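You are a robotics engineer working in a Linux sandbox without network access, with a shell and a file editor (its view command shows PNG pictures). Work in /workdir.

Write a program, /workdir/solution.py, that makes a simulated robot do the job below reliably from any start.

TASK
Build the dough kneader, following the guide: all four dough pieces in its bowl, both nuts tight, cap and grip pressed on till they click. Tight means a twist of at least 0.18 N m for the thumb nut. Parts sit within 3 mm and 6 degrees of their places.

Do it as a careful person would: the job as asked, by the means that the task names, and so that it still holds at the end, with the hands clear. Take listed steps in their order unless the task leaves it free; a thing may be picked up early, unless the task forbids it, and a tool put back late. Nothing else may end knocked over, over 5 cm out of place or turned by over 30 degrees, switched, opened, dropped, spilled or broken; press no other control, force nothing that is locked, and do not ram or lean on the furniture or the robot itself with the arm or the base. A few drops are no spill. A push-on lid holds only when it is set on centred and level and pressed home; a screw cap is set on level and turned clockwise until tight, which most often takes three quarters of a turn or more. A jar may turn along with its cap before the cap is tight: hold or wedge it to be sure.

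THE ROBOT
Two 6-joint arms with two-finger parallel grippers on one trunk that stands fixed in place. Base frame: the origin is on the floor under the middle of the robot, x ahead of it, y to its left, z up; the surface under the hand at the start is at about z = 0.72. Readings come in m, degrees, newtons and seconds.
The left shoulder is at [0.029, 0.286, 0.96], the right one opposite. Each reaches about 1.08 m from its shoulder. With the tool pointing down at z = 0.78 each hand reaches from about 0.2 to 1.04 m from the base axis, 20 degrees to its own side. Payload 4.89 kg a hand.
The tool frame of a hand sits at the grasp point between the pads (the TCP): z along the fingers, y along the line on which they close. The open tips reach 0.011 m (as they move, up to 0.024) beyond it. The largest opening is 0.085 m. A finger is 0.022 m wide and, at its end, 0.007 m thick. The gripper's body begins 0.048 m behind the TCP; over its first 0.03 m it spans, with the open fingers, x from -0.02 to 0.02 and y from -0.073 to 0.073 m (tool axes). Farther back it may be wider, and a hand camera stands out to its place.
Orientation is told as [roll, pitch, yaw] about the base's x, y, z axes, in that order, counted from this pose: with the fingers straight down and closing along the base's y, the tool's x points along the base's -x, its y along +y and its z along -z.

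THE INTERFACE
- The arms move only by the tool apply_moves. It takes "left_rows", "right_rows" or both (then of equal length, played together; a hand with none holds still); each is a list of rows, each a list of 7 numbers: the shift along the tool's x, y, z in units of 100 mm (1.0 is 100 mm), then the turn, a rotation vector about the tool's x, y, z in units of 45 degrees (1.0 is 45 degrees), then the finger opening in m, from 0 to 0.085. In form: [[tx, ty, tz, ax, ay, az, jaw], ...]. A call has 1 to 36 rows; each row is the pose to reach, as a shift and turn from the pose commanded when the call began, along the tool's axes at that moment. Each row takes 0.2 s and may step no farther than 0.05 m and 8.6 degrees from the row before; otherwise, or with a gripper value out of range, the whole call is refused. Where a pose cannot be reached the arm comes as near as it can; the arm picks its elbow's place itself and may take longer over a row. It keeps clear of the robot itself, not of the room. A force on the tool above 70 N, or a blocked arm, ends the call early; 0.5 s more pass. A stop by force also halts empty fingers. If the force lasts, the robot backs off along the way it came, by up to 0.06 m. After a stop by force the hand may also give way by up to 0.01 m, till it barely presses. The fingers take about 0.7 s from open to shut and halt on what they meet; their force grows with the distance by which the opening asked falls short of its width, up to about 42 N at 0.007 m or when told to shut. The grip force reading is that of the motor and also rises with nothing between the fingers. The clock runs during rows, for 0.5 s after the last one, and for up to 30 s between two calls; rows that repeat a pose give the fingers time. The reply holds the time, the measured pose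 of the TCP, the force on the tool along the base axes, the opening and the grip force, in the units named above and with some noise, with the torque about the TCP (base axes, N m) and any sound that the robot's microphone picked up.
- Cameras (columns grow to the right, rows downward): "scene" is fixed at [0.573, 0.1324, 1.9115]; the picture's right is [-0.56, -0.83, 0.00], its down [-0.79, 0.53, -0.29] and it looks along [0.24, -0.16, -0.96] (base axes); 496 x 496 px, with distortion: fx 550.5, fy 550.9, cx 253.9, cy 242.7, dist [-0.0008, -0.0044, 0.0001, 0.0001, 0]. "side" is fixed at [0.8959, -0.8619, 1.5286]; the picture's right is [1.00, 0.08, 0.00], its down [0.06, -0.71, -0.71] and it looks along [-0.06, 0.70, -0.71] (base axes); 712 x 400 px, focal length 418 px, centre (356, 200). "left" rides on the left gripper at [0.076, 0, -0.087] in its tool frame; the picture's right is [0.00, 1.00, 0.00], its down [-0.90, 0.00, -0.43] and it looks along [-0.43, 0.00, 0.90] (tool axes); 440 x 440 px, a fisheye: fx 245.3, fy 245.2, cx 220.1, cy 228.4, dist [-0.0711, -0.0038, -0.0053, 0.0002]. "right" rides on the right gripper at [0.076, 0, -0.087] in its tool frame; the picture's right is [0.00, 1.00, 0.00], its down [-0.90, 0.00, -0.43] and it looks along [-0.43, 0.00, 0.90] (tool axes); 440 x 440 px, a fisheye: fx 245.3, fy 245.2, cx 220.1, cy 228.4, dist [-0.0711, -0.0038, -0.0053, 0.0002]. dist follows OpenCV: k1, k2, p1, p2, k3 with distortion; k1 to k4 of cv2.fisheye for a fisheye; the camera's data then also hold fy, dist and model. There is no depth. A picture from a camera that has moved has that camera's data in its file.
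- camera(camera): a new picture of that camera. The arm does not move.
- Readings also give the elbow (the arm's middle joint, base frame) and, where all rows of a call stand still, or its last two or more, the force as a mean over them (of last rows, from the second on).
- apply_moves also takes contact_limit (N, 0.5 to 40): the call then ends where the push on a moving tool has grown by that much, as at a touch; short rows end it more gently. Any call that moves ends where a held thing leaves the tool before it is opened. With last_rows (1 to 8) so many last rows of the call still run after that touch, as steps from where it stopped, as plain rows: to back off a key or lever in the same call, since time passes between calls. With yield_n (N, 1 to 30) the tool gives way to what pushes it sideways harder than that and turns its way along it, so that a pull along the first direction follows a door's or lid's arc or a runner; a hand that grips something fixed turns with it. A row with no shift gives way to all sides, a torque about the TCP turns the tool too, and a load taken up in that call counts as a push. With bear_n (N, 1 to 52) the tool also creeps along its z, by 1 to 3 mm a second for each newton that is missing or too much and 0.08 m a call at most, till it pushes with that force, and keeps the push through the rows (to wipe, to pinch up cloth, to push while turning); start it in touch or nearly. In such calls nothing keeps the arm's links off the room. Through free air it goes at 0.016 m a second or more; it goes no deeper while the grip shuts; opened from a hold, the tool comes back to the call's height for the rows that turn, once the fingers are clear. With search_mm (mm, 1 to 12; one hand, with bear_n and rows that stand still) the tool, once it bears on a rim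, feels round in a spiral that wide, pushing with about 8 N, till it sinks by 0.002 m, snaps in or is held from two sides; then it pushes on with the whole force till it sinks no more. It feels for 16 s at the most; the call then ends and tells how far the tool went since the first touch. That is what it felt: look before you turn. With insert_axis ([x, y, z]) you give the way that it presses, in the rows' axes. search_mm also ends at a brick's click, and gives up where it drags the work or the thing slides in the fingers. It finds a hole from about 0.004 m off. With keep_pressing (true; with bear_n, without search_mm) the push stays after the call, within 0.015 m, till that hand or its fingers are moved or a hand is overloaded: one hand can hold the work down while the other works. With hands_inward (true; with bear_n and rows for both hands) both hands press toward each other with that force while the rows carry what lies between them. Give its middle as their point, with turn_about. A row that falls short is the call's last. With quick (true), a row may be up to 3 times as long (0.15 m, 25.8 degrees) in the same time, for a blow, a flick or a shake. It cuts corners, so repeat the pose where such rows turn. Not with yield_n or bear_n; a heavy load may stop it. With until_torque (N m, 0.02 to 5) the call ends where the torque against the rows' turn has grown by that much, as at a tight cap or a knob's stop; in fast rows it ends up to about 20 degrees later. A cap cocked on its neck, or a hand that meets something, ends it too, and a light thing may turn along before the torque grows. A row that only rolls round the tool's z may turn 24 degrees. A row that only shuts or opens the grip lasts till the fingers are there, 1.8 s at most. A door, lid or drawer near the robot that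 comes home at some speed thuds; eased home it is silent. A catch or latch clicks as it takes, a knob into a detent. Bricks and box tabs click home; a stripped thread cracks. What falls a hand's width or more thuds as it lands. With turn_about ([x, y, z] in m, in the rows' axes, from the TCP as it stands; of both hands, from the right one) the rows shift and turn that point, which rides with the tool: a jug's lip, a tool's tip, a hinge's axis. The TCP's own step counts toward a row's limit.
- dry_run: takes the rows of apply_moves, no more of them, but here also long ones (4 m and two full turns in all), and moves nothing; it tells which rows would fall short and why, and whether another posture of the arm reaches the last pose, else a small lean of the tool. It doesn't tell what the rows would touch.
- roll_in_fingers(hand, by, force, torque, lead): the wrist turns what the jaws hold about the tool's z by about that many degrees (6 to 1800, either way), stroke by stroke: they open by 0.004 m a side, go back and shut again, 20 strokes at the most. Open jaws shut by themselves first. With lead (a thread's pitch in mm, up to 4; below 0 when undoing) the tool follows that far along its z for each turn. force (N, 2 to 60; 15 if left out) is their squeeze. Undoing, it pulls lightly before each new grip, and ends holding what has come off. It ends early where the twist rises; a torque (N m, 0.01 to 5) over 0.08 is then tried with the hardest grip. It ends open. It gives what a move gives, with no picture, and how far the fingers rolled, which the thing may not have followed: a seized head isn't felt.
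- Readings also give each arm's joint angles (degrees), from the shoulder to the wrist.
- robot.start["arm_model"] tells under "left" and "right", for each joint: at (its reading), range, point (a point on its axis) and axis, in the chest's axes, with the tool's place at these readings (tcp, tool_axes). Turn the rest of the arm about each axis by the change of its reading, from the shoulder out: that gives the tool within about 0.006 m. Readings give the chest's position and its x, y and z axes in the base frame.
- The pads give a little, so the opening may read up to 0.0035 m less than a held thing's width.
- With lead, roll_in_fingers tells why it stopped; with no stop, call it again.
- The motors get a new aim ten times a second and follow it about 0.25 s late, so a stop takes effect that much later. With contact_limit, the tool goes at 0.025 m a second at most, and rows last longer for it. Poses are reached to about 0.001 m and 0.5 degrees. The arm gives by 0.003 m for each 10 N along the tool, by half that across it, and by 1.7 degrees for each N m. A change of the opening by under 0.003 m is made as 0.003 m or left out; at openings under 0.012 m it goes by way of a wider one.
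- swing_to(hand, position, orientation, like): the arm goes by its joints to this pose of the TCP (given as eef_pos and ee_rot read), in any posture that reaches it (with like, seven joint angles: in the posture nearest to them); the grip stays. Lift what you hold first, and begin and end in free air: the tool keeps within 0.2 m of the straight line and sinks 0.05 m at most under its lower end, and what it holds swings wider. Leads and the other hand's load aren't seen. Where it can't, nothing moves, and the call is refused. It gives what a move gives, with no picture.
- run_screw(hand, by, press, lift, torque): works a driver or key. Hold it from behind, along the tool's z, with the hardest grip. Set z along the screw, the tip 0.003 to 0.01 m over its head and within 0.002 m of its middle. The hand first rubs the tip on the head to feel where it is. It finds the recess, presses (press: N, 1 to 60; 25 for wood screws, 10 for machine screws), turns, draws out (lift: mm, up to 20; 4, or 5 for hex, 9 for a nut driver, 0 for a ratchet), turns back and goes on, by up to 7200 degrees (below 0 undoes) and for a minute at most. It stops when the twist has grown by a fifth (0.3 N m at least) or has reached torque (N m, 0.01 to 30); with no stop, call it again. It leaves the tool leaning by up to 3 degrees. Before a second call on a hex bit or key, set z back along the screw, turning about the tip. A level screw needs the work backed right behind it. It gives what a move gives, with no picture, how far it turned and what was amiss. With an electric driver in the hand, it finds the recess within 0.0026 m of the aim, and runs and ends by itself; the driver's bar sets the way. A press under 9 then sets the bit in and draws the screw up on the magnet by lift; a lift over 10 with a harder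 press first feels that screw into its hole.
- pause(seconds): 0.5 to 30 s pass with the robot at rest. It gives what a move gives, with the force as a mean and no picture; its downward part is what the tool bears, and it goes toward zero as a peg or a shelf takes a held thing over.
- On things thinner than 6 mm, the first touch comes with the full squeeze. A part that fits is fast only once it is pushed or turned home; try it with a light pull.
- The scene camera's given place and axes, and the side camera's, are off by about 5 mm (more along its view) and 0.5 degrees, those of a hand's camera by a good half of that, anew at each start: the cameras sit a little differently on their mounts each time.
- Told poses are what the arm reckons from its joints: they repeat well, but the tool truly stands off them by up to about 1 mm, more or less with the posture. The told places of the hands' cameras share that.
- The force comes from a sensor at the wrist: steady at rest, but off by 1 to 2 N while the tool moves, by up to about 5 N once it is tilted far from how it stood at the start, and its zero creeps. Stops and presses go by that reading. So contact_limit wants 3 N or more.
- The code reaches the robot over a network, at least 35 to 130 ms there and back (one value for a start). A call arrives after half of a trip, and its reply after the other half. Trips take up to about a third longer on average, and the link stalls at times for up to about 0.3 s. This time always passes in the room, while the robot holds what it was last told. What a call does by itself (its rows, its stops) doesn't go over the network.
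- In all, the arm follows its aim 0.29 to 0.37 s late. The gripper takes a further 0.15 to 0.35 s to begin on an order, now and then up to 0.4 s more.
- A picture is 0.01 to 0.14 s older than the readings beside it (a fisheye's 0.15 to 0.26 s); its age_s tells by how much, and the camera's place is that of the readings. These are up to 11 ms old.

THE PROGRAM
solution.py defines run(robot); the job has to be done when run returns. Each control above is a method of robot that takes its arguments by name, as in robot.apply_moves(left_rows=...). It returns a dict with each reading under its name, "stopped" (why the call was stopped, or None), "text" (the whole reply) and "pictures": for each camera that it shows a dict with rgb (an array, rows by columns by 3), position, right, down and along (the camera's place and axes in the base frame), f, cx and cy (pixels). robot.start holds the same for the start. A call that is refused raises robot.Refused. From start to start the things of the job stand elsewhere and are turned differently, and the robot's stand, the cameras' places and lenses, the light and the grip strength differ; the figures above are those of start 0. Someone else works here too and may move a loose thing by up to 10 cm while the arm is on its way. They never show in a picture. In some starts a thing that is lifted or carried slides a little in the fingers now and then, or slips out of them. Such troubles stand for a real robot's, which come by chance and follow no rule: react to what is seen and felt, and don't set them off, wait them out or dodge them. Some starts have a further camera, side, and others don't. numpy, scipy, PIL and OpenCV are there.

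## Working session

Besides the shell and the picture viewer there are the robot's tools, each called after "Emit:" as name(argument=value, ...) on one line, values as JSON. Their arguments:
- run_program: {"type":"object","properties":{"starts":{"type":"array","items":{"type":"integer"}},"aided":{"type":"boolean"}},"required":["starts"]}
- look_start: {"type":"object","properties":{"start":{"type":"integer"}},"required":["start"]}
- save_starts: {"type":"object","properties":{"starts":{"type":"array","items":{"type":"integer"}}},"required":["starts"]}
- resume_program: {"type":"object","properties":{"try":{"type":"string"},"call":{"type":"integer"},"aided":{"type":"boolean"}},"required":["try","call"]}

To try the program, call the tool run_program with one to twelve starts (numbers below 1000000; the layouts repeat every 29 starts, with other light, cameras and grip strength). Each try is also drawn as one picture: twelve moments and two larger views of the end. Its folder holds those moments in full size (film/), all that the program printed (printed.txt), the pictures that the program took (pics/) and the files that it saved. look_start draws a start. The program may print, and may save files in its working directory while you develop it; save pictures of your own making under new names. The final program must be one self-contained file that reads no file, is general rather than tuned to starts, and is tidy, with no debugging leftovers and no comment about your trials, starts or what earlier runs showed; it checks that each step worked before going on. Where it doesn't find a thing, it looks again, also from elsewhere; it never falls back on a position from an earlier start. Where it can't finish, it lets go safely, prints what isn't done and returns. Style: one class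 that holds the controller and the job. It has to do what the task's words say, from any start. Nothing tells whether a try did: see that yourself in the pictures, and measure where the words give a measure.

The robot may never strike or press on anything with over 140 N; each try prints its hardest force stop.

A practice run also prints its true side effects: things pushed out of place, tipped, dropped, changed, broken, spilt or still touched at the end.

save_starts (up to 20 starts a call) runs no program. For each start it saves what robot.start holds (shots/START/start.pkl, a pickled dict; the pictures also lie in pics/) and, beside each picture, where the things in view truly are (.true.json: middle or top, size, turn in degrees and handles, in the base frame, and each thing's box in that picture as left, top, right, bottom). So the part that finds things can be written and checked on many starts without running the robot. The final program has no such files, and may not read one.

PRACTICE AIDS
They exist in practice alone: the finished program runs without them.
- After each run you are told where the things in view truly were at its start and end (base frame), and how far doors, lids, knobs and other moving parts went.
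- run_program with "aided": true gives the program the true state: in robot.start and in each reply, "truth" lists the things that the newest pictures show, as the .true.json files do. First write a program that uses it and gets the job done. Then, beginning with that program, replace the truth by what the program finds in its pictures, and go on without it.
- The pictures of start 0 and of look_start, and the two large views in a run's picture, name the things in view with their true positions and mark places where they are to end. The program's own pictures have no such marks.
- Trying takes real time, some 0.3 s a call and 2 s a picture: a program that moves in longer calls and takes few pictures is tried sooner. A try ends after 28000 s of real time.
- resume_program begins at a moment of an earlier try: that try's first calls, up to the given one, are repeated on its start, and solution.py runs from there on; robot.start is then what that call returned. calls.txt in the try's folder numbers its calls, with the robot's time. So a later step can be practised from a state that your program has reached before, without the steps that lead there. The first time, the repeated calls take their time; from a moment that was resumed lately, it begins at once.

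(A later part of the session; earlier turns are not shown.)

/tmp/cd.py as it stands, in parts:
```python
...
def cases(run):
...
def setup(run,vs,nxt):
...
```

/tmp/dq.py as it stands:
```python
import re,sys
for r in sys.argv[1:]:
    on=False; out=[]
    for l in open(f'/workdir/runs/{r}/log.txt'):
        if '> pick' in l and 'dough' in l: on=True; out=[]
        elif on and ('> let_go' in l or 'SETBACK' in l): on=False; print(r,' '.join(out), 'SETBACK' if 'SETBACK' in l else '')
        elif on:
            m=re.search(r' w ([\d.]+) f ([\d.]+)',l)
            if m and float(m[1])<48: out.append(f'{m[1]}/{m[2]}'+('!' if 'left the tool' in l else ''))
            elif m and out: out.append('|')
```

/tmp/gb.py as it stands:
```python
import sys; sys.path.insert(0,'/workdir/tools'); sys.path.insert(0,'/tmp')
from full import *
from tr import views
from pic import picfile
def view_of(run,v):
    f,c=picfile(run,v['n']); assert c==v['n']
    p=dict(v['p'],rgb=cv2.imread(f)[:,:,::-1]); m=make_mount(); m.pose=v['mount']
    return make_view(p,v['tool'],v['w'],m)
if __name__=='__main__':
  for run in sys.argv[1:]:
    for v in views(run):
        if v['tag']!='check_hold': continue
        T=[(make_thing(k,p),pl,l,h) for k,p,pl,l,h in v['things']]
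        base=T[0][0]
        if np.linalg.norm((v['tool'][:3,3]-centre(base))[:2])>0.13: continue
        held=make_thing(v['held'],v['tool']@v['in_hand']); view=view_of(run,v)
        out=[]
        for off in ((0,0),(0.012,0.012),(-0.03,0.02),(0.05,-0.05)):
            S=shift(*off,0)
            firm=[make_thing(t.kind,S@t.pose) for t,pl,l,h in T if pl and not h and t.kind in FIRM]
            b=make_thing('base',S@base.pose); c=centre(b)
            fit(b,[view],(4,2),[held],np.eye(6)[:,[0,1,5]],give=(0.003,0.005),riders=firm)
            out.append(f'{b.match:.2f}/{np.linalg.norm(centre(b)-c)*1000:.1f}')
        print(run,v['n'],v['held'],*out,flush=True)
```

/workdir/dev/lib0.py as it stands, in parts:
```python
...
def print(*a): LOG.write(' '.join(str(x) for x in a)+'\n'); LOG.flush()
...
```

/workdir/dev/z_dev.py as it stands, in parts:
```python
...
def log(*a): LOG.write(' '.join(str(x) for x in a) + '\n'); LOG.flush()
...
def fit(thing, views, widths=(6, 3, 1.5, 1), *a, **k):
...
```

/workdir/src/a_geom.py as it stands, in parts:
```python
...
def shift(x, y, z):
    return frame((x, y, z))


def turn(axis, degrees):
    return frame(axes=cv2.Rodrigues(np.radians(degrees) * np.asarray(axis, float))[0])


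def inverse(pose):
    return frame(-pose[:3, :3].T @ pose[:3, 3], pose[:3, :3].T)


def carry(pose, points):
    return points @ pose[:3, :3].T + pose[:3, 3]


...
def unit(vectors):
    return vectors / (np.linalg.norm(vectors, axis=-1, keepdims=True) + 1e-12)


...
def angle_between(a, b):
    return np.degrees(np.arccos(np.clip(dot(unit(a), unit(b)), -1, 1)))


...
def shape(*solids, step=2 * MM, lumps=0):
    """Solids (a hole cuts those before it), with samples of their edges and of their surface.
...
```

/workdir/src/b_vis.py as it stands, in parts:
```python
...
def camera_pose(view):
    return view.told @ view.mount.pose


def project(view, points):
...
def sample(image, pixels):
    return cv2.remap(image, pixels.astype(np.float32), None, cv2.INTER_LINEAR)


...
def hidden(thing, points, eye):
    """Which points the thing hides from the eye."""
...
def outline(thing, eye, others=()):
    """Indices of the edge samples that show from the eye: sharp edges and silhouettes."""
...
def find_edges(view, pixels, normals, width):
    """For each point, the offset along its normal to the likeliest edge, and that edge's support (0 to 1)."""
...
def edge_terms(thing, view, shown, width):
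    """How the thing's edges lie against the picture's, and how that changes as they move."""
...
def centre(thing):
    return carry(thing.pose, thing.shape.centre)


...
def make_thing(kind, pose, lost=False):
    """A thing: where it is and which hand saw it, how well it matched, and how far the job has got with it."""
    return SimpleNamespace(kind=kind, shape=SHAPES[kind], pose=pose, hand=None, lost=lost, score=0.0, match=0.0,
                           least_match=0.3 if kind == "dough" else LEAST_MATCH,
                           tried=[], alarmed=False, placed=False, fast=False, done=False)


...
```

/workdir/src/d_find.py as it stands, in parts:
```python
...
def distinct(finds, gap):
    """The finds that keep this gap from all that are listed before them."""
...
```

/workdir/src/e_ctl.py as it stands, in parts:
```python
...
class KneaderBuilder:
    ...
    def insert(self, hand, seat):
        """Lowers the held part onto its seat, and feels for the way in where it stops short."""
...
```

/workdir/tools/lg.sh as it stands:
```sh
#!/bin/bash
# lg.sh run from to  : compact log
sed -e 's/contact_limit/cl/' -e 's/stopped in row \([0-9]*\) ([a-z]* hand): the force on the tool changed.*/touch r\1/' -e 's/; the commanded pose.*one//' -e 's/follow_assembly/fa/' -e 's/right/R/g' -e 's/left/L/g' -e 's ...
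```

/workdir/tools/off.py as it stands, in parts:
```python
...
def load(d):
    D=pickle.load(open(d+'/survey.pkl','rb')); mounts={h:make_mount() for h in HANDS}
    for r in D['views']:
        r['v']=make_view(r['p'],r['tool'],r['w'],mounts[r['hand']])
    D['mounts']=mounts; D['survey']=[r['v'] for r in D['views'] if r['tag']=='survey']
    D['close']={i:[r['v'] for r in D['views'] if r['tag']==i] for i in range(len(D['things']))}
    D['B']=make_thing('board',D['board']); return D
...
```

View /workdir/v/a.png

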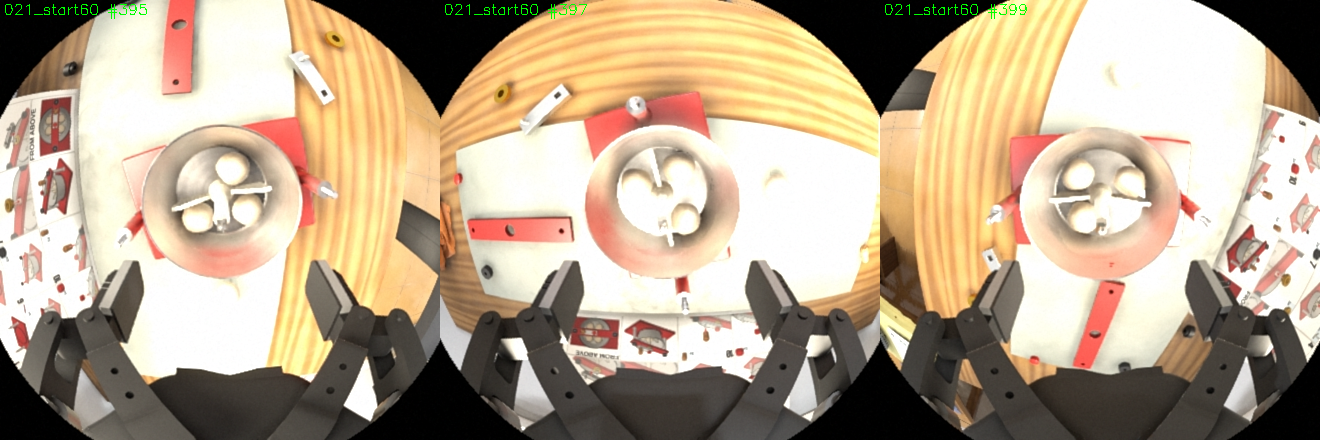

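```bash
cd /workdir && cat > /tmp/cd2.py <<'E'
import sys,re; sys.path.insert(0,'/tmp')
from cd import *
def feats(f,W,others):
    sup=[];L=[];sg=[];own=[];cols=[];sect=[]
    for view in W:
        eye=camera_pose(view)[:3,3]
        sh=outline(f,eye,others); t=edge_terms(f,view,sh,3)
        c=project(view,centre(f))
        if t is None: continue
        px=project(view,t.points); n=unit(px-c)
        off,su=find_edges(view,px,n,3)
        e=px+off[:,None]*n
        inner=sample(view.image,(e-1.5*n)[None])[0]; outer=sample(view.image,(e+1.5*n)[None])[0]
        sg.append(np.sign(inner.mean(1)-outer.mean(1)))
        kp=np.concatenate([project(view,carry(o.pose,o.shape.points[outline(o,eye,[*others,f])])) for o in others])
        d=cKDTree(kp).query(px)[0]
        own.append(d>4); sup.append(su); L.append(t.lengths)
        pts=carry(f.pose,f.shape.cloud); pts=pts[angle_between(pts-centre(f),eye-centre(f))<60]
        for o in others: pts=pts[~hidden(o,pts,eye)]
        if len(pts)>5: cols.append(sample(view.image,project(view,pts)[None])[0])
    sup,L,sg,own=map(np.concatenate,(sup,L,sg,own))
    col=np.concatenate(cols)+3
    warm=np.log(col[:,0]/col[:,2]); 
    return dict(m=f.match,own=(sup*L*own).sum()/max((L*own).sum(),20),n=(L*own).sum(),sign=(sup*L*sg).sum()/L.sum(),warm=np.median(warm),br=np.median(col.mean(1)),lo=np.percentile(col.mean(1),15))
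out=[]
for run in sys.argv[2:]:
    for vs,nxt in cases(run):
        T,bowl,truth,W=setup(run,vs,nxt)
        others=[t for t in T[:4] if t.placed or t.kind=='base']
        g=[make_thing("dough", bowl.pose @ turn(Z, yaw) @ shift(0.039, 0, h)) for yaw in range(0,360,20) for h in (0.004,0.02)]
        F=[fit(x,W,(7,4,3),others,np.eye(6)[:,:3]) for x in g]
        F=distinct(sorted(F,key=lambda f:-f.score),0.028)[:len(truth)+3]
        for i,f in enumerate(F):
            d=feats(f,W,others+F[:min(i,len(truth))]); loc=carry(inverse(bowl.pose),centre(f))
            d.update(run=run,call=vs[-1]['n'],i=i,nt=len(truth),err=min(np.linalg.norm(centre(f)-c) for c in truth),r=np.hypot(*loc[:2]),z=loc[2],gap=min([1]+[np.linalg.norm(centre(f)-centre(o)) for o in F[:i]]))
            out.append(d)
pickle.dump(out,open(sys.argv[1],'wb'))
E
(OMP_NUM_THREADS=1 python /tmp/cd2.py /tmp/c1.pk 021_start60 021_start62 021_start64 020_start30 020_start34 020_start38 &) ; OMP_NUM_THREADS=1 python /tmp/cd2.py /tmp/c2.pk 021_start66 021_start68 021_start70 020_start43 020_start44 020_start53; sleep 15
cat > /tmp/cd3.py <<'E'
import pickle,numpy as np
D=pickle.load(open('/tmp/c1.pk','rb'))+pickle.load(open('/tmp/c2.pk','rb'))
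for k in ('m','own','n','sign','warm','br','lo','r','z','gap'):
    for name,S in (('T',[d for d in D if d['err']<0.015]),('f',[d for d in D if d['err']>=0.015])):
        print(k,name,len(S),np.percentile([d[k] for d in S],[0,2,10,50,90,98,100]).round(3))
for d in sorted(D,key=lambda d:-d['m']):
    if (d['err']>=0.015 and d['m']>0.47) or (d['err']<0.015 and d['m']<0.57): print({k:(round(float(v),3) if not isinstance(v,str) else v) for k,v in d.items()})
E
python /tmp/cd3.py
```

```text
m T 117 [0.427 0.537 0.566 0.666 0.741 0.799 0.807]
m f 140 [0.208 0.237 0.266 0.33  0.419 0.481 0.649]
own T 117 [0.402 0.499 0.544 0.646 0.76  0.831 0.837]
own f 140 [0.081 0.107 0.143 0.228 0.4   0.584 0.674]
n T 117 [ 92.433  99.239 117.668 148.047 188.64  215.311 225.448]
n f 140 [ 19.788  28.009  51.216 115.779 146.865 184.182 194.806]
sign T 117 [0.078 0.132 0.241 0.457 0.682 0.76  0.796]
sign f 140 [-0.196 -0.17  -0.11   0.059  0.283  0.362  0.421]
warm T 117 [0.013 0.068 0.123 0.259 0.314 0.375 0.398]
warm f 140 [-0.03  -0.02   0.028  0.113  0.196  0.255  0.322]
br T 117 [120.598 134.995 155.94  202.919 234.779 251.507 256.259]
br f 140 [ 81.57   84.27   98.    144.093 200.946 242.141 256.717]
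lo T 117 [ 73.535  82.687 109.009 143.322 182.901 205.907 211.432]
lo f 140 [ 61.36   67.758  81.323 112.354 171.753 203.079 231.281]
r T 117 [0.032 0.032 0.035 0.04  0.042 0.042 0.042]
r f 140 [0.031 0.032 0.034 0.037 0.041 0.045 0.051]
z T 117 [0.015 0.016 0.016 0.018 0.022 0.027 0.031]
z f 140 [0.013 0.016 0.017 0.033 0.038 0.039 0.041]
gap T 117 [0.04  0.044 0.049 0.067 1.    1.    1.   ]
gap f 140 [0.028 0.028 0.029 0.037 0.056 0.071 1.   ]
{'m': 0.649, 'own': 0.605, 'n': 126.388, 'sign': -0.182, 'warm': 0.127, 'br': 214.701, 'lo': 168.809, 'run': '021_start66', 'call': 218.0, 'i': 0.0, 'nt': 3.0, 'err': 0.017, 'r': 0.033, 'z': 0.037, 'gap': 1.0}
{'m': 0.567, 'own': 0.527, 'n': 141.821, 'sign': 0.344, 'warm': 0.282, 'br': 162.73, 'lo': 109.149, 'run': '020_start38', 'call': 371.0, 'i': 2.0, 'nt': 4.0, 'err': 0.001, 'r': 0.034, 'z': 0.019, 'gap': 0.047}
{'m': 0.567, 'own': 0.531, 'n': 159.978, 'sign': 0.428, 'warm': 0.133, 'br': 212.874, 'lo': 158.614, 'run': '021_start66', 'call': 218.0, 'i': 2.0, 'nt': 3.0, 'err': 0.001, 'r': 0.038, 'z': 0.019, 'gap': 0.056}
{'m': 0.565, 'own': 0.577, 'n': 154.591, 'sign': 0.158, 'warm': 0.311, 'br': 176.635, 'lo': 126.847, 'run': '021_start62', 'call': 159.0, 'i': 0.0, 'nt': 1.0, 'err': 0.002, 'r': 0.042, 'z': 0.019, 'gap': 1.0}
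{'m': 0.561, 'own': 0.518, 'n': 134.176, 'sign': 0.078, 'warm': 0.166, 'br': 229.18, 'lo': 156.634, 'run': '021_start66', 'call': 260.0, 'i': 1.0, 'nt': 4.0, 'err': 0.002, 'r': 0.037, 'z': 0.017, 'gap': 0.053}
{'m': 0.561, 'own': 0.584, 'n': 156.47, 'sign': 0.171, 'warm': 0.312, 'br': 174.463, 'lo': 122.95, 'run': '021_start62', 'call': 188.0, 'i': 1.0, 'nt': 2.0, 'err': 0.002, 'r': 0.042, 'z': 0.019, 'gap': 0.082}
{'m': 0.56, 'own': 0.556, 'n': 135.048, 'sign': 0.168, 'warm': 0.327, 'br': 174.944, 'lo': 124.843, 'run': '021_start62', 'call': 288.0, 'i': 3.0, 'nt': 4.0, 'err': 0.002, 'r': 0.042, 'z': 0.018, 'gap': 0.05}
{'m': 0.553, 'own': 0.526, 'n': 142.984, 'sign': 0.392, 'warm': 0.334, 'br': 151.87, 'lo': 115.303, 'run': '021_start62', 'call': 216.0, 'i': 2.0, 'nt': 3.0, 'err': 0.001, 'r': 0.042, 'z': 0.019, 'gap': 0.05}
{'m': 0.548, 'own': 0.491, 'n': 149.025, 'sign': 0.24, 'warm': 0.023, 'br': 255.725, 'lo': 204.183, 'run': '021_start60', 'call': 399.0, 'i': 2.0, 'nt': 3.0, 'err': 0.002, 'r': 0.04, 'z': 0.02, 'gap': 0.056}
{'m': 0.546, 'own': 0.528, 'n': 108.163, 'sign': 0.249, 'warm': 0.187, 'br': 212.651, 'lo': 150.034, 'run': '021_start66', 'call': 260.0, 'i': 3.0, 'nt': 4.0, 'err': 0.003, 'r': 0.037, 'z': 0.017, 'gap': 0.052}
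{'m': 0.544, 'own': 0.549, 'n': 117.676, 'sign': 0.368, 'warm': 0.259, 'br': 120.598, 'lo': 73.535, 'run': '020_start38', 'call': 371.0, 'i': 3.0, 'nt': 4.0, 'err': 0.002, 'r': 0.039, 'z': 0.02, 'gap': 0.04}
{'m': 0.541, 'own': 0.537, 'n': 203.249, 'sign': 0.331, 'warm': 0.29, 'br': 134.753, 'lo': 90.085, 'run': '020_start38', 'call': 371.0, 'i': 1.0, 'nt': 4.0, 'err': 0.001, 'r': 0.032, 'z': 0.02, 'gap': 0.067}
{'m': 0.535, 'own': 0.483, 'n': 150.631, 'sign': 0.366, 'warm': 0.129, 'br': 209.98, 'lo': 162.97, 'run': '021_start66', 'call': 191.0, 'i': 1.0, 'nt': 2.0, 'err': 0.001, 'r': 0.037, 'z': 0.02, 'gap': 0.052}
{'m': 0.535, 'own': 0.517, 'n': 143.155, 'sign': 0.141, 'warm': 0.316, 'br': 155.529, 'lo': 111.587, 'run': '021_start62', 'call': 216.0, 'i': 1.0, 'nt': 3.0, 'err': 0.002, 'r': 0.042, 'z': 0.018, 'gap': 0.082}
{'m': 0.534, 'own': 0.475, 'n': 123.244, 'sign': -0.069, 'warm': 0.322, 'br': 167.348, 'lo': 119.368, 'run': '020_start43', 'call': 186.0, 'i': 1.0, 'nt': 2.0, 'err': 0.016, 'r': 0.035, 'z': 0.033, 'gap': 0.048}
{'m': 0.489, 'own': 0.267, 'n': 78.963, 'sign': 0.124, 'warm': 0.252, 'br': 120.862, 'lo': 100.364, 'run': '020_start34', 'call': 177.0, 'i': 1.0, 'nt': 1.0, 'err': 0.061, 'r': 0.035, 'z': 0.03, 'gap': 0.062}
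{'m': 0.479, 'own': 0.292, 'n': 97.954, 'sign': 0.364, 'warm': 0.063, 'br': 218.615, 'lo': 192.166, 'run': '021_start60', 'call': 353.0, 'i': 3.0, 'nt': 3.0, 'err': 0.045, 'r': 0.036, 'z': 0.037, 'gap': 0.044}
{'m': 0.475, 'own': 0.272, 'n': 101.23, 'sign': 0.357, 'warm': 0.059, 'br': 217.185, 'lo': 195.008, 'run': '021_start60', 'call': 234.0, 'i': 2.0, 'nt': 2.0, 'err': 0.043, 'r': 0.037, 'z': 0.035, 'gap': 0.042}
{'m': 0.427, 'own': 0.402, 'n': 186.957, 'sign': 0.284, 'warm': 0.28, 'br': 152.697, 'lo': 108.798, 'run': '020_start38', 'call': 316.0, 'i': 2.0, 'nt': 3.0, 'err': 0.003, 'r': 0.034, 'z': 0.018, 'gap': 0.053}
```

```bash
cat > /tmp/cd3.py <<'E'
import pickle,numpy as np
D=pickle.load(open('/tmp/c1.pk','rb'))+pickle.load(open('/tmp/c2.pk','rb'))
for d in D: d['sum']=(d['m']+d['own'])/2; d['min']=min(d['m'],d['own'])
for k in ('m','own','sum','min'):
    for name,S in (('T',[d for d in D if d['err']<0.02]),('f',[d for d in D if d['err']>=0.02]),('f>35',[d for d in D if d['err']>=0.02 and d['gap']>0.035])):
        print(k,name,len(S),np.percentile([d[k] for d in S],[0,2,10,50,90,98,100]).round(3))
for d in sorted(D,key=lambda d:-d['sum']):
    if (d['err']>=0.02 and d['sum']>0.39): print({k:(round(float(v),3) if not isinstance(v,str) else v) for k,v in d.items()})
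E
python /tmp/cd3.py
```

```text
m T 119 [0.427 0.535 0.564 0.663 0.741 0.798 0.807]
m f 138 [0.208 0.237 0.266 0.33  0.417 0.47  0.489]
m f>35 75 [0.251 0.275 0.301 0.358 0.427 0.477 0.489]
own T 119 [0.402 0.486 0.536 0.644 0.759 0.831 0.837]
own f 138 [0.081 0.106 0.143 0.226 0.385 0.533 0.674]
own f>35 75 [0.096 0.116 0.143 0.199 0.331 0.378 0.411]
sum T 119 [0.414 0.513 0.552 0.657 0.751 0.807 0.819]
sum f 138 [0.144 0.195 0.227 0.274 0.385 0.461 0.563]
sum f>35 75 [0.203 0.209 0.237 0.283 0.377 0.4   0.413]
min T 119 [0.402 0.486 0.536 0.642 0.741 0.798 0.807]
min f 138 [0.081 0.106 0.143 0.224 0.342 0.397 0.451]
min f>35 75 [0.096 0.116 0.143 0.199 0.329 0.378 0.411]
{'m': 0.451, 'own': 0.674, 'n': 45.497, 'sign': 0.326, 'warm': 0.197, 'br': 111.335, 'lo': 95.11, 'run': '020_start34', 'call': 238.0, 'i': 3.0, 'nt': 3.0, 'err': 0.029, 'r': 0.04, 'z': 0.016, 'gap': 0.029, 'sum': 0.563, 'min': 0.451}
{'m': 0.413, 'own': 0.578, 'n': 41.702, 'sign': 0.149, 'warm': 0.069, 'br': 178.061, 'lo': 142.809, 'run': '021_start68', 'call': 223.0, 'i': 4.0, 'nt': 4.0, 'err': 0.031, 'r': 0.037, 'z': 0.021, 'gap': 0.03, 'sum': 0.495, 'min': 0.413}
{'m': 0.35, 'own': 0.64, 'n': 19.788, 'sign': 0.199, 'warm': 0.062, 'br': 134.165, 'lo': 98.257, 'run': '021_start60', 'call': 353.0, 'i': 4.0, 'nt': 3.0, 'err': 0.032, 'r': 0.04, 'z': 0.019, 'gap': 0.032, 'sum': 0.495, 'min': 0.35}
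{'m': 0.38, 'own': 0.517, 'n': 75.442, 'sign': 0.262, 'warm': 0.216, 'br': 116.601, 'lo': 103.832, 'run': '020_start34', 'call': 285.0, 'i': 4.0, 'nt': 4.0, 'err': 0.029, 'r': 0.037, 'z': 0.033, 'gap': 0.029, 'sum': 0.449, 'min': 0.38}
{'m': 0.387, 'own': 0.507, 'n': 45.486, 'sign': 0.397, 'warm': 0.099, 'br': 217.719, 'lo': 139.609, 'run': '021_start62', 'call': 288.0, 'i': 4.0, 'nt': 4.0, 'err': 0.033, 'r': 0.037, 'z': 0.018, 'gap': 0.034, 'sum': 0.447, 'min': 0.387}
{'m': 0.375, 'own': 0.498, 'n': 62.579, 'sign': 0.351, 'warm': 0.076, 'br': 164.91, 'lo': 134.503, 'run': '021_start68', 'call': 192.0, 'i': 4.0, 'nt': 3.0, 'err': 0.031, 'r': 0.04, 'z': 0.02, 'gap': 0.029, 'sum': 0.436, 'min': 0.375}
{'m': 0.366, 'own': 0.497, 'n': 51.305, 'sign': 0.421, 'warm': 0.177, 'br': 183.632, 'lo': 123.285, 'run': '021_start62', 'call': 288.0, 'i': 5.0, 'nt': 4.0, 'err': 0.031, 'r': 0.04, 'z': 0.019, 'gap': 0.031, 'sum': 0.431, 'min': 0.366}
{'m': 0.415, 'own': 0.411, 'n': 106.466, 'sign': -0.059, 'warm': 0.152, 'br': 83.499, 'lo': 67.257, 'run': '020_start30', 'call': 220.0, 'i': 4.0, 'nt': 4.0, 'err': 0.038, 'r': 0.045, 'z': 0.031, 'gap': 0.039, 'sum': 0.413, 'min': 0.411}
{'m': 0.326, 'own': 0.499, 'n': 28.428, 'sign': 0.191, 'warm': 0.186, 'br': 160.289, 'lo': 123.829, 'run': '021_start60', 'call': 399.0, 'i': 4.0, 'nt': 3.0, 'err': 0.029, 'r': 0.042, 'z': 0.018, 'gap': 0.03, 'sum': 0.412, 'min': 0.326}
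{'m': 0.469, 'own': 0.34, 'n': 113.005, 'sign': 0.361, 'warm': 0.058, 'br': 227.304, 'lo': 200.098, 'run': '021_start60', 'call': 184.0, 'i': 1.0, 'nt': 1.0, 'err': 0.078, 'r': 0.037, 'z': 0.035, 'gap': 0.077, 'sum': 0.404, 'min': 0.34}
{'m': 0.399, 'own': 0.392, 'n': 139.361, 'sign': 0.184, 'warm': 0.036, 'br': 188.23, 'lo': 169.181, 'run': '020_start38', 'call': 248.0, 'i': 1.0, 'nt': 1.0, 'err': 0.042, 'r': 0.035, 'z': 0.036, 'gap': 0.037, 'sum': 0.395, 'min': 0.392}
```

```bash
cd /workdir && python /tmp/dq.py 021_start66 021_start68 021_start60 021_start70 021_start62 021_start64 | cut -c1-260; ls runs/021_start66; cat runs/021_start66/printed.txt | head
```

```text
021_start66 35.9/2.2 35.9/2.8 35.9/2.8 35.9/2.6 35.9/2.1 35.9/2.2 
021_start66 35.2/0.0! 35.5/0.3 | 34.0/1.5 34.0/2.2 34.0/1.7 34.0/1.6 34.0/1.6 34.0/1.7 
021_start66 37.6/8.1! 35.9/2.8 35.9/2.4 35.9/2.4 35.9/2.6 35.9/1.9 
021_start66 35.5/0.1! 35.5/0.1 | 34.0/0.1! 34.0/0.9 | 32.9/1.6 32.9/1.9 32.9/1.6 32.9/1.8 32.9/1.8 32.9/1.7 
021_start68 31.9/0.2 35.6/1.1! | 34.7/2.1 34.7/2.7 34.7/2.8 34.7/2.7 34.7/2.2 34.7/2.6 
021_start68 36.1/1.9 36.1/2.1 36.1/2.0 36.1/2.8 36.1/2.0 36.1/1.9 
021_start68 36.1/3.1! 36.1/1.6 36.1/1.8 36.1/1.8 36.1/2.0 36.1/2.3 
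021_start68 36.1/0.9! 36.1/0.7 | 33.9/1.5! 33.9/1.5 33.9/1.3 33.9/2.1 33.9/1.2 33.9/1.8 
021_start60 36.3/1.9 36.3/2.6 35.3/0.5! SETBACK
021_start60 35.9/2.6 35.9/2.3 35.9/2.2 35.9/3.0 35.9/2.3 35.9/2.5 
021_start60 36.3/2.0 36.3/2.4 34.9/0.1! SETBACK
021_start60 44.3/0.0! 35.3/3.1 35.3/2.6 34.9/2.1 34.9/3.2 34.9/3.2 
021_start60 36.3/2.4 36.3/2.4 34.9/0.1! SETBACK
021_start60 36.3/2.5 36.3/2.4 35.9/1.7! SETBACK
021_start60 38.0/0.0! 35.9/2.1 35.9/2.2 35.9/2.1 35.9/1.6 35.9/1.7 
021_start60 35.3/0.0 35.3/0.1 | 33.2/0.1 33.2/0.0 | 32.3/0.0 32.3/0.0 | 30.4/0.0 30.4/0.0 | | SETBACK
021_start70 36.1/3.0 36.1/2.4 36.1/2.3 36.1/2.3 36.1/2.3 36.1/2.7 
021_start70 36.4/2.3 36.4/1.7 38.4/0.0! SETBACK
021_start70 36.4/2.1 36.4/2.1 34.7/0.0! SETBACK
021_start70 35.3/0.0 35.3/0.1 | 33.6/0.4 33.6/0.1 | 32.8/0.5 32.8/0.6 | 30.5/0.0! 30.5/1.2 30.5/0.9 30.5/0.8 30.5/1.1 30.5/0.8 
021_start70 36.4/2.3 36.4/2.2 36.1/2.2 36.1/2.4 36.1/2.0 36.1/2.4 
021_start70 36.4/2.0 36.4/1.7 35.6/0.0! SETBACK
021_start70 35.6/1.9 35.6/1.3 | 34.4/2.9 34.4/3.2 34.4/3.1 34.4/2.4 34.4/2.4 34.4/3.4 
021_start70 36.1/2.3 36.1/3.5 36.1/2.4 36.1/2.8 36.1/2.1 36.1/2.3 
021_start62 34.8/4.8 34.8/4.3 34.8/3.7 34.8/4.1 34.8/4.1 34.8/3.2 
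021_start62 36.5/1.8 36.5/2.6 36.5/2.3 36.5/1.6 36.5/2.5 36.5/2.1 
021_start62 35.5/3.1 35.5/3.3 35.5/3.2 35.5/2.9 35.5/3.1 35.5/3.1 
021_start62 35.2/3.5 35.2/3.7 35.2/3.2 35.2/3.9 35.2/3.2 35.2/3.7 
021_start62 35.9/1.9 35.9/2.5 35.9/2.3 35.9/2.1 35.9/2.1 35.9/2.2 
021_start64 35.7/0.2! 36.0/0.8 | 34.0/2.2 34.0/2.1 34.0/2.0 34.0/2.7 34.0/2.6 34.0/2.1 
021_start64 34.7/3.8 34.7/3.9 34.7/3.4 34.7/4.7 34.7/3.9 34.7/3.5 
021_start64 34.7/4.0 34.7/4.0 34.7/4.1 34.7/4.4 34.7/4.2 34.7/4.1 
021_start64 35.4/3.6 35.4/3.7 35.4/3.2 35.4/3.2 35.4/3.8 35.4/3.4 
calls.txt
film
film.png
log.txt
pics
printed.txt
solution.py
states.pkl
views.pkl
The kneader is built.
```

```bash
cd /workdir && tools/lg.sh 021_start66 "" "" | awk '/> pick.*dough/{on=1;n=0} on{n++; if(n>5)print} /> set_down/{on=0}' | cut -c1-200 | head -50; echo; tools/lg.sh 021_start68 "" "" | awk '/> pick.*dough/{on=1;n=0} on{n++; if(n>5)print} /> set_down/{on=0}' | cut -c1-200 | head -50
```

```text
   # 141 338s L=11 cl=5 [598.5 275.6 745.9] [-0.1, 0.1, -1.6] F [0.2, -0.4, 0.4] w 50.3 f 0.1  
   # 142 339s L=4 cl=3 [597.5 275.3 743.5] [-0.1, 0.1, -1.6] F [-0.1, -0.4, -0.1] w 50.3 f 0.1  
   # 143 342s L=4 [597.4 275.4 744.0] [0.0, -0.2, -1.6] F [0.2, -0.5, 0.2] w 35.9 f 2.2  
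   # 144 343s L=2 [597.4 275.4 744.0] [0.0, -0.2, -1.5] F [0.1, -0.3, 0.3] w 35.9 f 2.8  
   # 145 344s L=5 cl=20 [597.6 275.4 758.2] [0.0, -0.2, -1.6] F [-0.1, -0.5, -1.0] w 35.9 f 2.8  
  > set_down L
   # 170 398s L=11 cl=5 [630.3 100.7 745.3] [0.0, -0.2, -12.5] F [0.2, -0.5, -0.5] w 50.3 f 0.0  
   # 171 399s L=3 cl=3 [630.3 100.6 744.3] [-0.3, 0.3, -12.0] F [0.2, 0.3, 0.1] w 50.3 f 0.1  
   # 172 402s L=4 [630.0 100.4 744.2] [-0.3, 0.2, -11.9] F [0.5, 0.0, 0.4] w 35.2 f 0.0 STOP stopped in row 4 (L hand): the held thing L the tool 
   # 173 403s L=2 [630.0 100.4 744.2] [-0.3, 0.2, -11.9] F [0.1, 0.0, -0.1] w 35.5 f 0.3  
   # 174 404s L=4 [630.1 100.4 744.3] [-0.3, 0.2, -11.9] F [0.2, 0.0, 0.1] w 50.3 f 0.1  
   # 175 406s L=4 [630.1 100.4 744.5] [-0.3, 0.2, -11.9] F [0.3, 0.1, 1.1] w 34.0 f 1.5  
   # 176 408s L=2 [630.1 100.4 744.5] [-0.3, 0.2, -11.9] F [0.4, -0.1, 1.1] w 34.0 f 2.2  
   # 177 409s L=5 cl=20 [629.9 100.6 759.6] [-0.3, 0.2, -11.9] F [0.3, 0.4, -1.3] w 34.0 f 1.7  
  > set_down L
   # 201 464s L=10 cl=5 [751.8 294.8 756.8] [0.2, -0.1, 0.4] F [-0.2, -0.5, 0.3] w 50.3 f 0.1  
   # 202 465s L=4 cl=3 [752.0 294.9 754.7] [0.2, -0.1, 0.4] F [0.0, -0.4, 0.9] w 50.3 f 0.1  
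   # 203 468s L=4 [751.5 295.7 754.4] [0.0, -0.2, 0.3] F [0.3, -0.3, 0.0] w 37.6 f 8.1 STOP stopped in row 4 (L hand): the held thing L the tool 
   # 204 469s L=2 [751.5 295.6 754.7] [0.0, -0.2, 0.3] F [0.4, -0.3, -0.2] w 35.9 f 2.8  
   # 205 470s L=5 cl=20 [751.5 295.6 769.3] [0.0, -0.2, 0.3] F [-0.1, -0.8, -0.1] w 35.9 f 2.4  
  > set_down L
   # 236 537s R=11 cl=5 [696.0 -246.6 755.7] [0.0, 0.1, 2.1] F [0.4, -0.2, 0.9] w 50.3 f 0.1  
   # 237 538s R=3 cl=3 [695.8 -246.8 753.9] [0.2, -0.3, 1.6] F [-0.1, -0.2, 0.2] w 50.3 f 0.0  
   # 238 540s R=4 [695.8 -246.8 753.6] [0.2, -0.4, 1.6] F [-0.3, -0.2, 0.0] w 35.5 f 0.1 STOP stopped in row 4 (R hand): the held thing L the tool 
   # 239 541s R=2 [695.8 -246.8 753.7] [0.2, -0.4, 1.6] F [-0.6, 0.2, 0.0] w 35.5 f 0.1  
   # 240 543s R=4 [695.8 -246.8 753.7] [0.2, -0.4, 1.6] F [-0.4, -0.2, -0.1] w 49.6 f 0.2  
   # 241 545s R=4 [695.8 -246.7 753.4] [0.3, -0.4, 1.6] F [-0.1, 0.1, 0.1] w 34.0 f 0.1 STOP stopped in row 4 (R hand): the held thing L the tool 
   # 242 546s R=2 [695.8 -246.7 753.4] [0.3, -0.4, 1.6] F [-0.6, 0.6, -0.2] w 34.0 f 0.9  
   # 243 548s R=4 [695.8 -246.7 753.4] [0.3, -0.4, 1.6] F [-0.1, 0.2, -0.1] w 50.0 f 0.0  
   # 244 550s R=4 [695.8 -246.7 753.7] [0.3, -0.4, 1.6] F [-0.4, 0.1, 0.7] w 32.9 f 1.6  
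   # 245 552s R=2 [695.8 -246.7 753.7] [0.3, -0.4, 1.6] F [-0.1, 0.1, 0.9] w 32.9 f 1.9  
   # 246 553s R=5 cl=20 [695.4 -246.6 768.1] [0.3, -0.4, 1.6] F [0.1, -0.4, -0.8] w 32.9 f 1.6  
  > set_down R

   # 116 290s R=11 cl=5 [549.6 -219.8 746.1] [0.2, -0.2, 13.0] F [0.4, 0.2, 0.1] w 50.4 f 0.0  
   # 117 291s R=3 cl=3 [550.1 -220.7 744.4] [-0.1, 0.2, 13.0] F [0.6, -0.2, 0.4] w 50.4 f 0.1  
   # 118 294s R=4 [550.1 -220.4 745.1] [-0.1, 0.2, 13.0] F [0.9, 0.0, 0.3] w 31.9 f 0.2  
   # 119 295s R=2 [550.2 -220.5 744.3] [-0.1, 0.2, 13.0] F [0.5, 0.0, 0.1] w 35.6 f 1.1 STOP stopped in row 1 (R hand): the held thing L the tool 
   # 120 297s R=4 [550.2 -220.5 744.3] [-0.1, 0.2, 13.0] F [0.7, 0.0, 0.3] w 50.4 f 0.2  
   # 121 299s R=4 [550.1 -220.5 744.7] [-0.1, 0.2, 13.0] F [0.6, 0.1, 1.3] w 34.7 f 2.1  
   # 122 300s R=2 [550.1 -220.5 744.7] [-0.1, 0.2, 13.0] F [0.5, 0.1, 1.6] w 34.7 f 2.7  
   # 123 302s R=5 cl=20 [549.8 -220.3 759.3] [-0.1, 0.2, 13.0] F [0.7, 0.5, -0.4] w 34.7 f 2.8  
  > set_down R
   # 147 353s R=9 cl=5 [532.0 -308.0 756.0] [-0.2, -0.2, 2.5] F [0.5, 0.0, -0.3] w 50.1 f 0.1  
   # 148 355s R=3 cl=3 [532.8 -307.2 754.3] [-0.1, 0.3, 2.5] F [1.0, -0.1, 0.2] w 50.1 f 0.0  
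   # 149 356s R=4 [532.8 -307.3 754.4] [-0.1, 0.3, 2.5] F [0.7, -0.5, 0.8] w 36.1 f 1.9  
   # 150 358s R=2 [532.8 -307.3 754.4] [-0.1, 0.3, 2.5] F [0.8, -0.4, 0.7] w 36.1 f 2.1  
   # 151 359s R=5 cl=20 [532.5 -307.0 769.1] [-0.1, 0.3, 2.5] F [0.9, -0.2, -0.3] w 36.1 f 2.0  
  > set_down R
   # 175 413s R=11 cl=5 [605.2 -156.4 747.4] [0.0, 0.2, 15.7] F [0.6, 0.3, 0.4] w 50.4 f 0.1  
   # 176 414s R=4 cl=3 [605.9 -156.8 744.3] [-0.1, -0.4, 16.1] F [0.5, 0.2, 0.6] w 50.4 f 0.1  
   # 177 417s R=4 [605.9 -156.8 744.4] [-0.1, -0.4, 16.1] F [0.0, 0.4, 0.9] w 36.1 f 3.1 STOP stopped in row 4 (R hand): the held thing L the tool 
   # 178 418s R=2 [605.9 -156.8 744.4] [-0.1, -0.4, 16.1] F [0.1, 0.5, 1.1] w 36.1 f 1.6  
   # 179 420s R=5 cl=20 [605.6 -156.9 759.6] [-0.1, -0.5, 16.1] F [0.3, 0.2, -0.2] w 36.1 f 1.8  
  > set_down R
   # 202 468s R=11 cl=5 [674.3 -263.6 755.1] [-0.1, 0.1, 3.6] F [0.4, 0.1, 0.4] w 50.4 f 0.0  
   # 203 470s R=4 cl=3 [674.4 -263.6 753.0] [-0.1, 0.1, 3.6] F [0.9, 0.2, 0.8] w 50.4 f 0.0  
   # 204 472s R=4 [674.7 -263.5 752.9] [-0.1, -0.2, 3.6] F [0.4, 0.3, 0.3] w 36.1 f 0.9 STOP stopped in row 4 (R hand): the held thing L the tool 
   # 205 473s R=2 [674.7 -263.5 752.9] [-0.1, -0.2, 3.6] F [0.8, 0.4, 0.3] w 36.1 f 0.7  
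   # 206 475s R=4 [674.7 -263.5 753.0] [-0.1, -0.2, 3.6] F [0.6, 0.1, 0.6] w 50.1 f 0.0  
   # 207 477s R=4 [674.7 -263.5 752.8] [-0.1, -0.2, 3.6] F [0.8, 0.0, 0.5] w 33.9 f 1.5 STOP stopped in row 4 (R hand): the held thing L the tool 
   # 208 478s R=2 [674.8 -263.5 752.8] [-0.1, -0.2, 3.6] F [0.7, 0.2, 0.7] w 33.9 f 1.5  
   # 209 480s R=5 cl=20 [674.5 -263.3 767.7] [-0.1, -0.2, 3.6] F [0.7, -0.2, 0.2] w 33.9 f 1.3  
  > set_down R
```

```bash
cd /workdir && python /tmp/dq.py 019_start36 019_start55 020_start30 020_start34 020_start38 020_start43 020_start44 020_start53 018_start30 018_start34 018_start36 018_start55| cut -c1-200; grep -h "left the tool" runs/021_start66/log.txt | head -2
```

```text
019_start36 36.5/2.1 36.5/2.2 36.5/1.8 36.5/2.2 36.5/2.0 
019_start36 36.9/2.0 36.9/1.7 36.9/1.7 36.9/1.7 36.9/1.8 
019_start36 36.9/1.0! | 35.9/5.8! 35.2/2.4 35.2/2.3 SETBACK
019_start36 37.2/1.3 36.9/1.6 36.9/1.6 36.9/1.2 36.9/1.7 
019_start36 35.9/2.4 35.9/3.0 35.9/2.5 35.9/2.6 35.9/2.7 
019_start55 36.3/1.8 36.3/2.2 36.3/1.8 36.3/2.1 36.3/1.7 36.3/2.0 
019_start55 36.7/1.7 36.7/1.8 36.7/1.8 36.7/1.9 36.7/1.8 36.7/1.6 
019_start55 36.3/2.6 36.3/2.7 36.3/2.1 36.3/2.5 36.3/2.4 36.3/2.1 
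019_start55 36.3/2.3 36.3/1.9 36.3/1.8 36.3/2.1 36.3/1.6 36.3/1.8 
019_start55 36.7/1.9 36.7/1.2 36.7/1.6 36.7/1.9 36.7/1.7 36.7/1.8 
020_start30 36.8/0.5! | 36.0/0.3! | 33.1/3.9 33.1/4.3 33.1/4.6 33.1/4.3 33.1/4.2 
020_start30 36.0/2.4 36.0/2.6 36.0/2.3 36.0/2.3 36.0/2.6 
020_start30 36.8/0.1! | 34.8/2.2 34.8/1.5 34.8/1.9 34.8/2.4 34.8/1.9 
020_start30 35.7/2.7 35.7/2.6 35.7/2.6 35.7/2.7 35.7/2.9 
020_start34 37.3/1.9 36.8/2.0 36.8/1.3 36.8/1.2 36.8/1.5 
020_start34 37.3/1.7 36.8/1.3 36.8/1.7 36.8/1.7 36.8/1.9 
020_start34 37.3/2.2 37.3/1.4 37.3/2.1 37.3/1.0 37.3/1.7 
020_start34 37.3/1.0 36.1/0.5! SETBACK
020_start34 36.3/1.5 36.3/1.4 36.8/1.7 36.8/1.3 36.8/1.8 
020_start38 36.8/1.3 36.8/1.2 36.8/1.8 36.8/0.8 36.8/1.1 
020_start38 36.8/1.4 36.8/1.3 36.8/1.1 36.8/0.8 36.8/1.8 
020_start38 36.8/2.3 36.8/2.3 36.8/1.6 36.8/2.5 36.8/1.9 
020_start38 37.2/1.3 37.2/1.4 37.2/1.2 37.2/1.7 37.2/1.5 
020_start38 37.2/2.3 37.2/1.5 37.2/2.1 37.2/1.5 37.2/1.0 
020_start38 37.2/1.9 37.2/1.0 37.2/1.6 37.2/1.8 37.2/1.4 
020_start43 36.7/2.7 36.7/2.4 36.7/2.3 36.7/1.7 36.7/1.8 
020_start43 37.1/2.2 37.1/2.0 37.1/2.2 37.1/1.5 37.1/1.9 
020_start43 36.7/2.3 36.7/1.8 36.7/1.8 36.7/1.8 36.7/1.9 
020_start43 42.3/1.1! 36.7/1.7 36.7/1.8 36.7/1.7 36.7/1.5 
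020_start43 37.1/1.9 37.1/2.0 37.1/1.9 37.1/1.5 37.1/1.2 
020_start44 36.3/1.5! 36.3/1.6 36.3/1.3 36.3/2.0 36.3/1.7 
020_start44 37.2/1.8 37.2/1.6 37.2/2.1 37.2/1.3 37.2/1.8 
020_start44 36.9/1.2! 36.9/1.7 36.9/1.9 36.9/1.7 36.9/1.7 
020_start44 37.2/2.9! 36.9/0.6 36.9/1.1 36.9/1.4 36.9/1.7 
020_start53 36.8/0.1! | 35.7/1.9 35.7/1.7 35.7/2.1 35.7/2.0 35.7/1.5 
020_start53 38.3/0.0! | 35.7/2.9 35.7/2.7 35.7/2.8 35.7/3.0 35.7/3.5 
020_start53 36.8/1.4 36.8/1.5 36.8/1.7 36.8/2.1 36.8/2.2 
020_start53 36.8/0.8! | 35.7/1.8 35.7/1.9 35.7/1.2 35.7/1.5 35.7/1.5 
020_start53 35.7/2.1 35.7/2.2 35.7/2.7 35.7/2.8 35.7/2.3 
   # 172 402s left=4 [630.0 100.4 744.2] [-0.3, 0.2, -11.9] F [0.5, 0.0, 0.4] T [0.0, 0.03, 0.04] w 35.2 f 0.0 STOP stopped in row 4 (left hand): the held thing left the tool; the commanded pose is now the measured one 
   # 203 468s left=4 [751.5 295.7 754.4] [0.0, -0.2, 0.3] F [0.3, -0.3, 0.0] T [0.07, 0.02, 0.02] w 37.6 f 8.1 STOP stopped in row 4 (left hand): the held thing left the tool; the commanded pose is now the measured one 
```

```bash
cd /workdir && cat > solution.py <<'E'
def run(robot):
    h = 'right'
    f = open('log.txt', 'w')
    def show(r): return f"{r[h+'_gripper_width']*1000:.1f}/{r[h+'_finger_force']}" + ('!' + r['stopped'].split()[3] if r['stopped'] else '')
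    t = [robot.start['time_s']]
    def go(rows):
        r = robot.apply_moves(right_rows=rows); d = r['time_s'] - t[0]; t[0] = r['time_s']
        return f'{show(r)}({d:.1f})'
    def wait():
        r = robot.pause(seconds=0.5); t[0] = r['time_s']; return show(r)
    def still(w, n): return [[0, 0, 0, 0, 0, 0, w / 1000]] * n
    def wig(ws): return [[0, 0, -0.012 * ((len(ws) - 1 - k) % 2), 0, 0, 0, w / 1000] for k, w in enumerate(ws)]
    W = 35.5
    ways = {
        'still4': still(W, 4), 'still1': still(W, 1), 'move2': wig([W] * 2), 'move8': wig([W] * 8), 'move16': wig([W] * 16),
        'ramp': wig([W + 12, W + 12, W + 8, W + 8, W + 4, W + 4, W, W]), 'rampstill': still(W + 8, 1) + still(W + 4, 1) + still(W, 1)}
    for k in range(14):
        for name, rows in ways.items():
            a = go(still(50, 4))
            f.write(' '.join([name, a, '|', go(rows), wait(), wait(), wait(), wait(), go(still(W, 2))]) + '\n'); f.flush()
    go(still(50, 4))
E
```

```text
(no output)
```

Emit:
resume_program(try="021_start68", call=117)

```text
start 68: the program ran to its end; ended at 1239 s after 687 calls; force stops 0; side effects: none; picture: runs/022_start68/film.png
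truly, at the start (base frame, m): kneader base middle [0.546, -0.546, 0.798], turned -135.0 degrees; kneader bowl middle [0.769, -0.408, 0.769], turned -135.0 degrees; dough paddle middle [0.454, -0.772, 0.797], turned -135.0 degrees; dough piece middle [0.606, -0.158, 0.736], turned 151.0 degrees; dough piece middle [0.676, -0.264, 0.745], turned -92.0 degrees; dough piece middle [0.552, -0.22, 0.736], turned -48.0 degrees; dough piece middle [0.532, -0.308, 0.74], turned 83.0 degrees; cross bar middle [0.341, -0.751, 0.735], turned -135.0 degrees; brass bush middle [0.235, -0.653, 0.739], turned -72.0 degrees; crank arm middle [0.35, -0.491, 0.744], turned 66.0 degrees; thumb nut middle [0.387, -0.878, 0.738], turned -35.0 degrees; thumb nut middle [0.332, -0.954, 0.738], turned -55.0 degrees; red cap middle [0.154, -0.752, 0.736], turned -94.0 degrees; wooden grip middle [0.876, -0.298, 0.741], turned -132.0 degrees; orange t-shirt middle [0.14, -0.982, 0.752], its own corners (two of the hem, then the upper outer ends) [[0.08, -0.929, 0.721], [0.137, -0.974, 0.721], [0.105, -1.086, 0.721], [0.155, -0.889, 0.721]], the middle of its top edge [0.183, -1.057, 0.725], 21% lying open; napkin middle [0.813, 0.019, 0.72], its own corners [[0.815, 0.21, 0.721], [0.628, 0.029, 0.721], [0.809, -0.162, 0.721], [0.996, 0.019, 0.722]], 100% lying open
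truly, at the end (base frame, m): kneader base middle [0.546, -0.546, 0.798], turned -135.0 degrees; kneader bowl middle [0.546, -0.545, 0.789], turned -152.0 degrees; dough paddle middle [0.546, -0.545, 0.821], turned -135.0 degrees; dough piece middle [0.606, -0.158, 0.736], turned 151.0 degrees; dough piece middle [0.676, -0.264, 0.745], turned -92.0 degrees; dough piece middle [0.551, -0.219, 0.736], turned -50.0 degrees; dough piece middle [0.532, -0.308, 0.74], turned 83.0 degrees; cross bar middle [0.341, -0.751, 0.735], turned -135.0 degrees; brass bush middle [0.235, -0.653, 0.739], turned -72.0 degrees; crank arm middle [0.35, -0.491, 0.744], turned 66.0 degrees; thumb nut middle [0.387, -0.878, 0.738], turned -35.0 degrees; thumb nut middle [0.332, -0.954, 0.738], turned -55.0 degrees; red cap middle [0.154, -0.752, 0.736], turned -94.0 degrees; wooden grip middle [0.871, -0.294, 0.741], turned 149.0 degrees; grey work board middle [0.546, -0.546, 0.724], turned -135.0 degrees; napkin middle [0.813, 0.019, 0.72], its own corners [[0.815, 0.21, 0.721], [0.628, 0.029, 0.721], [0.809, -0.162, 0.721], [0.996, 0.019, 0.722]], 100% lying open
```

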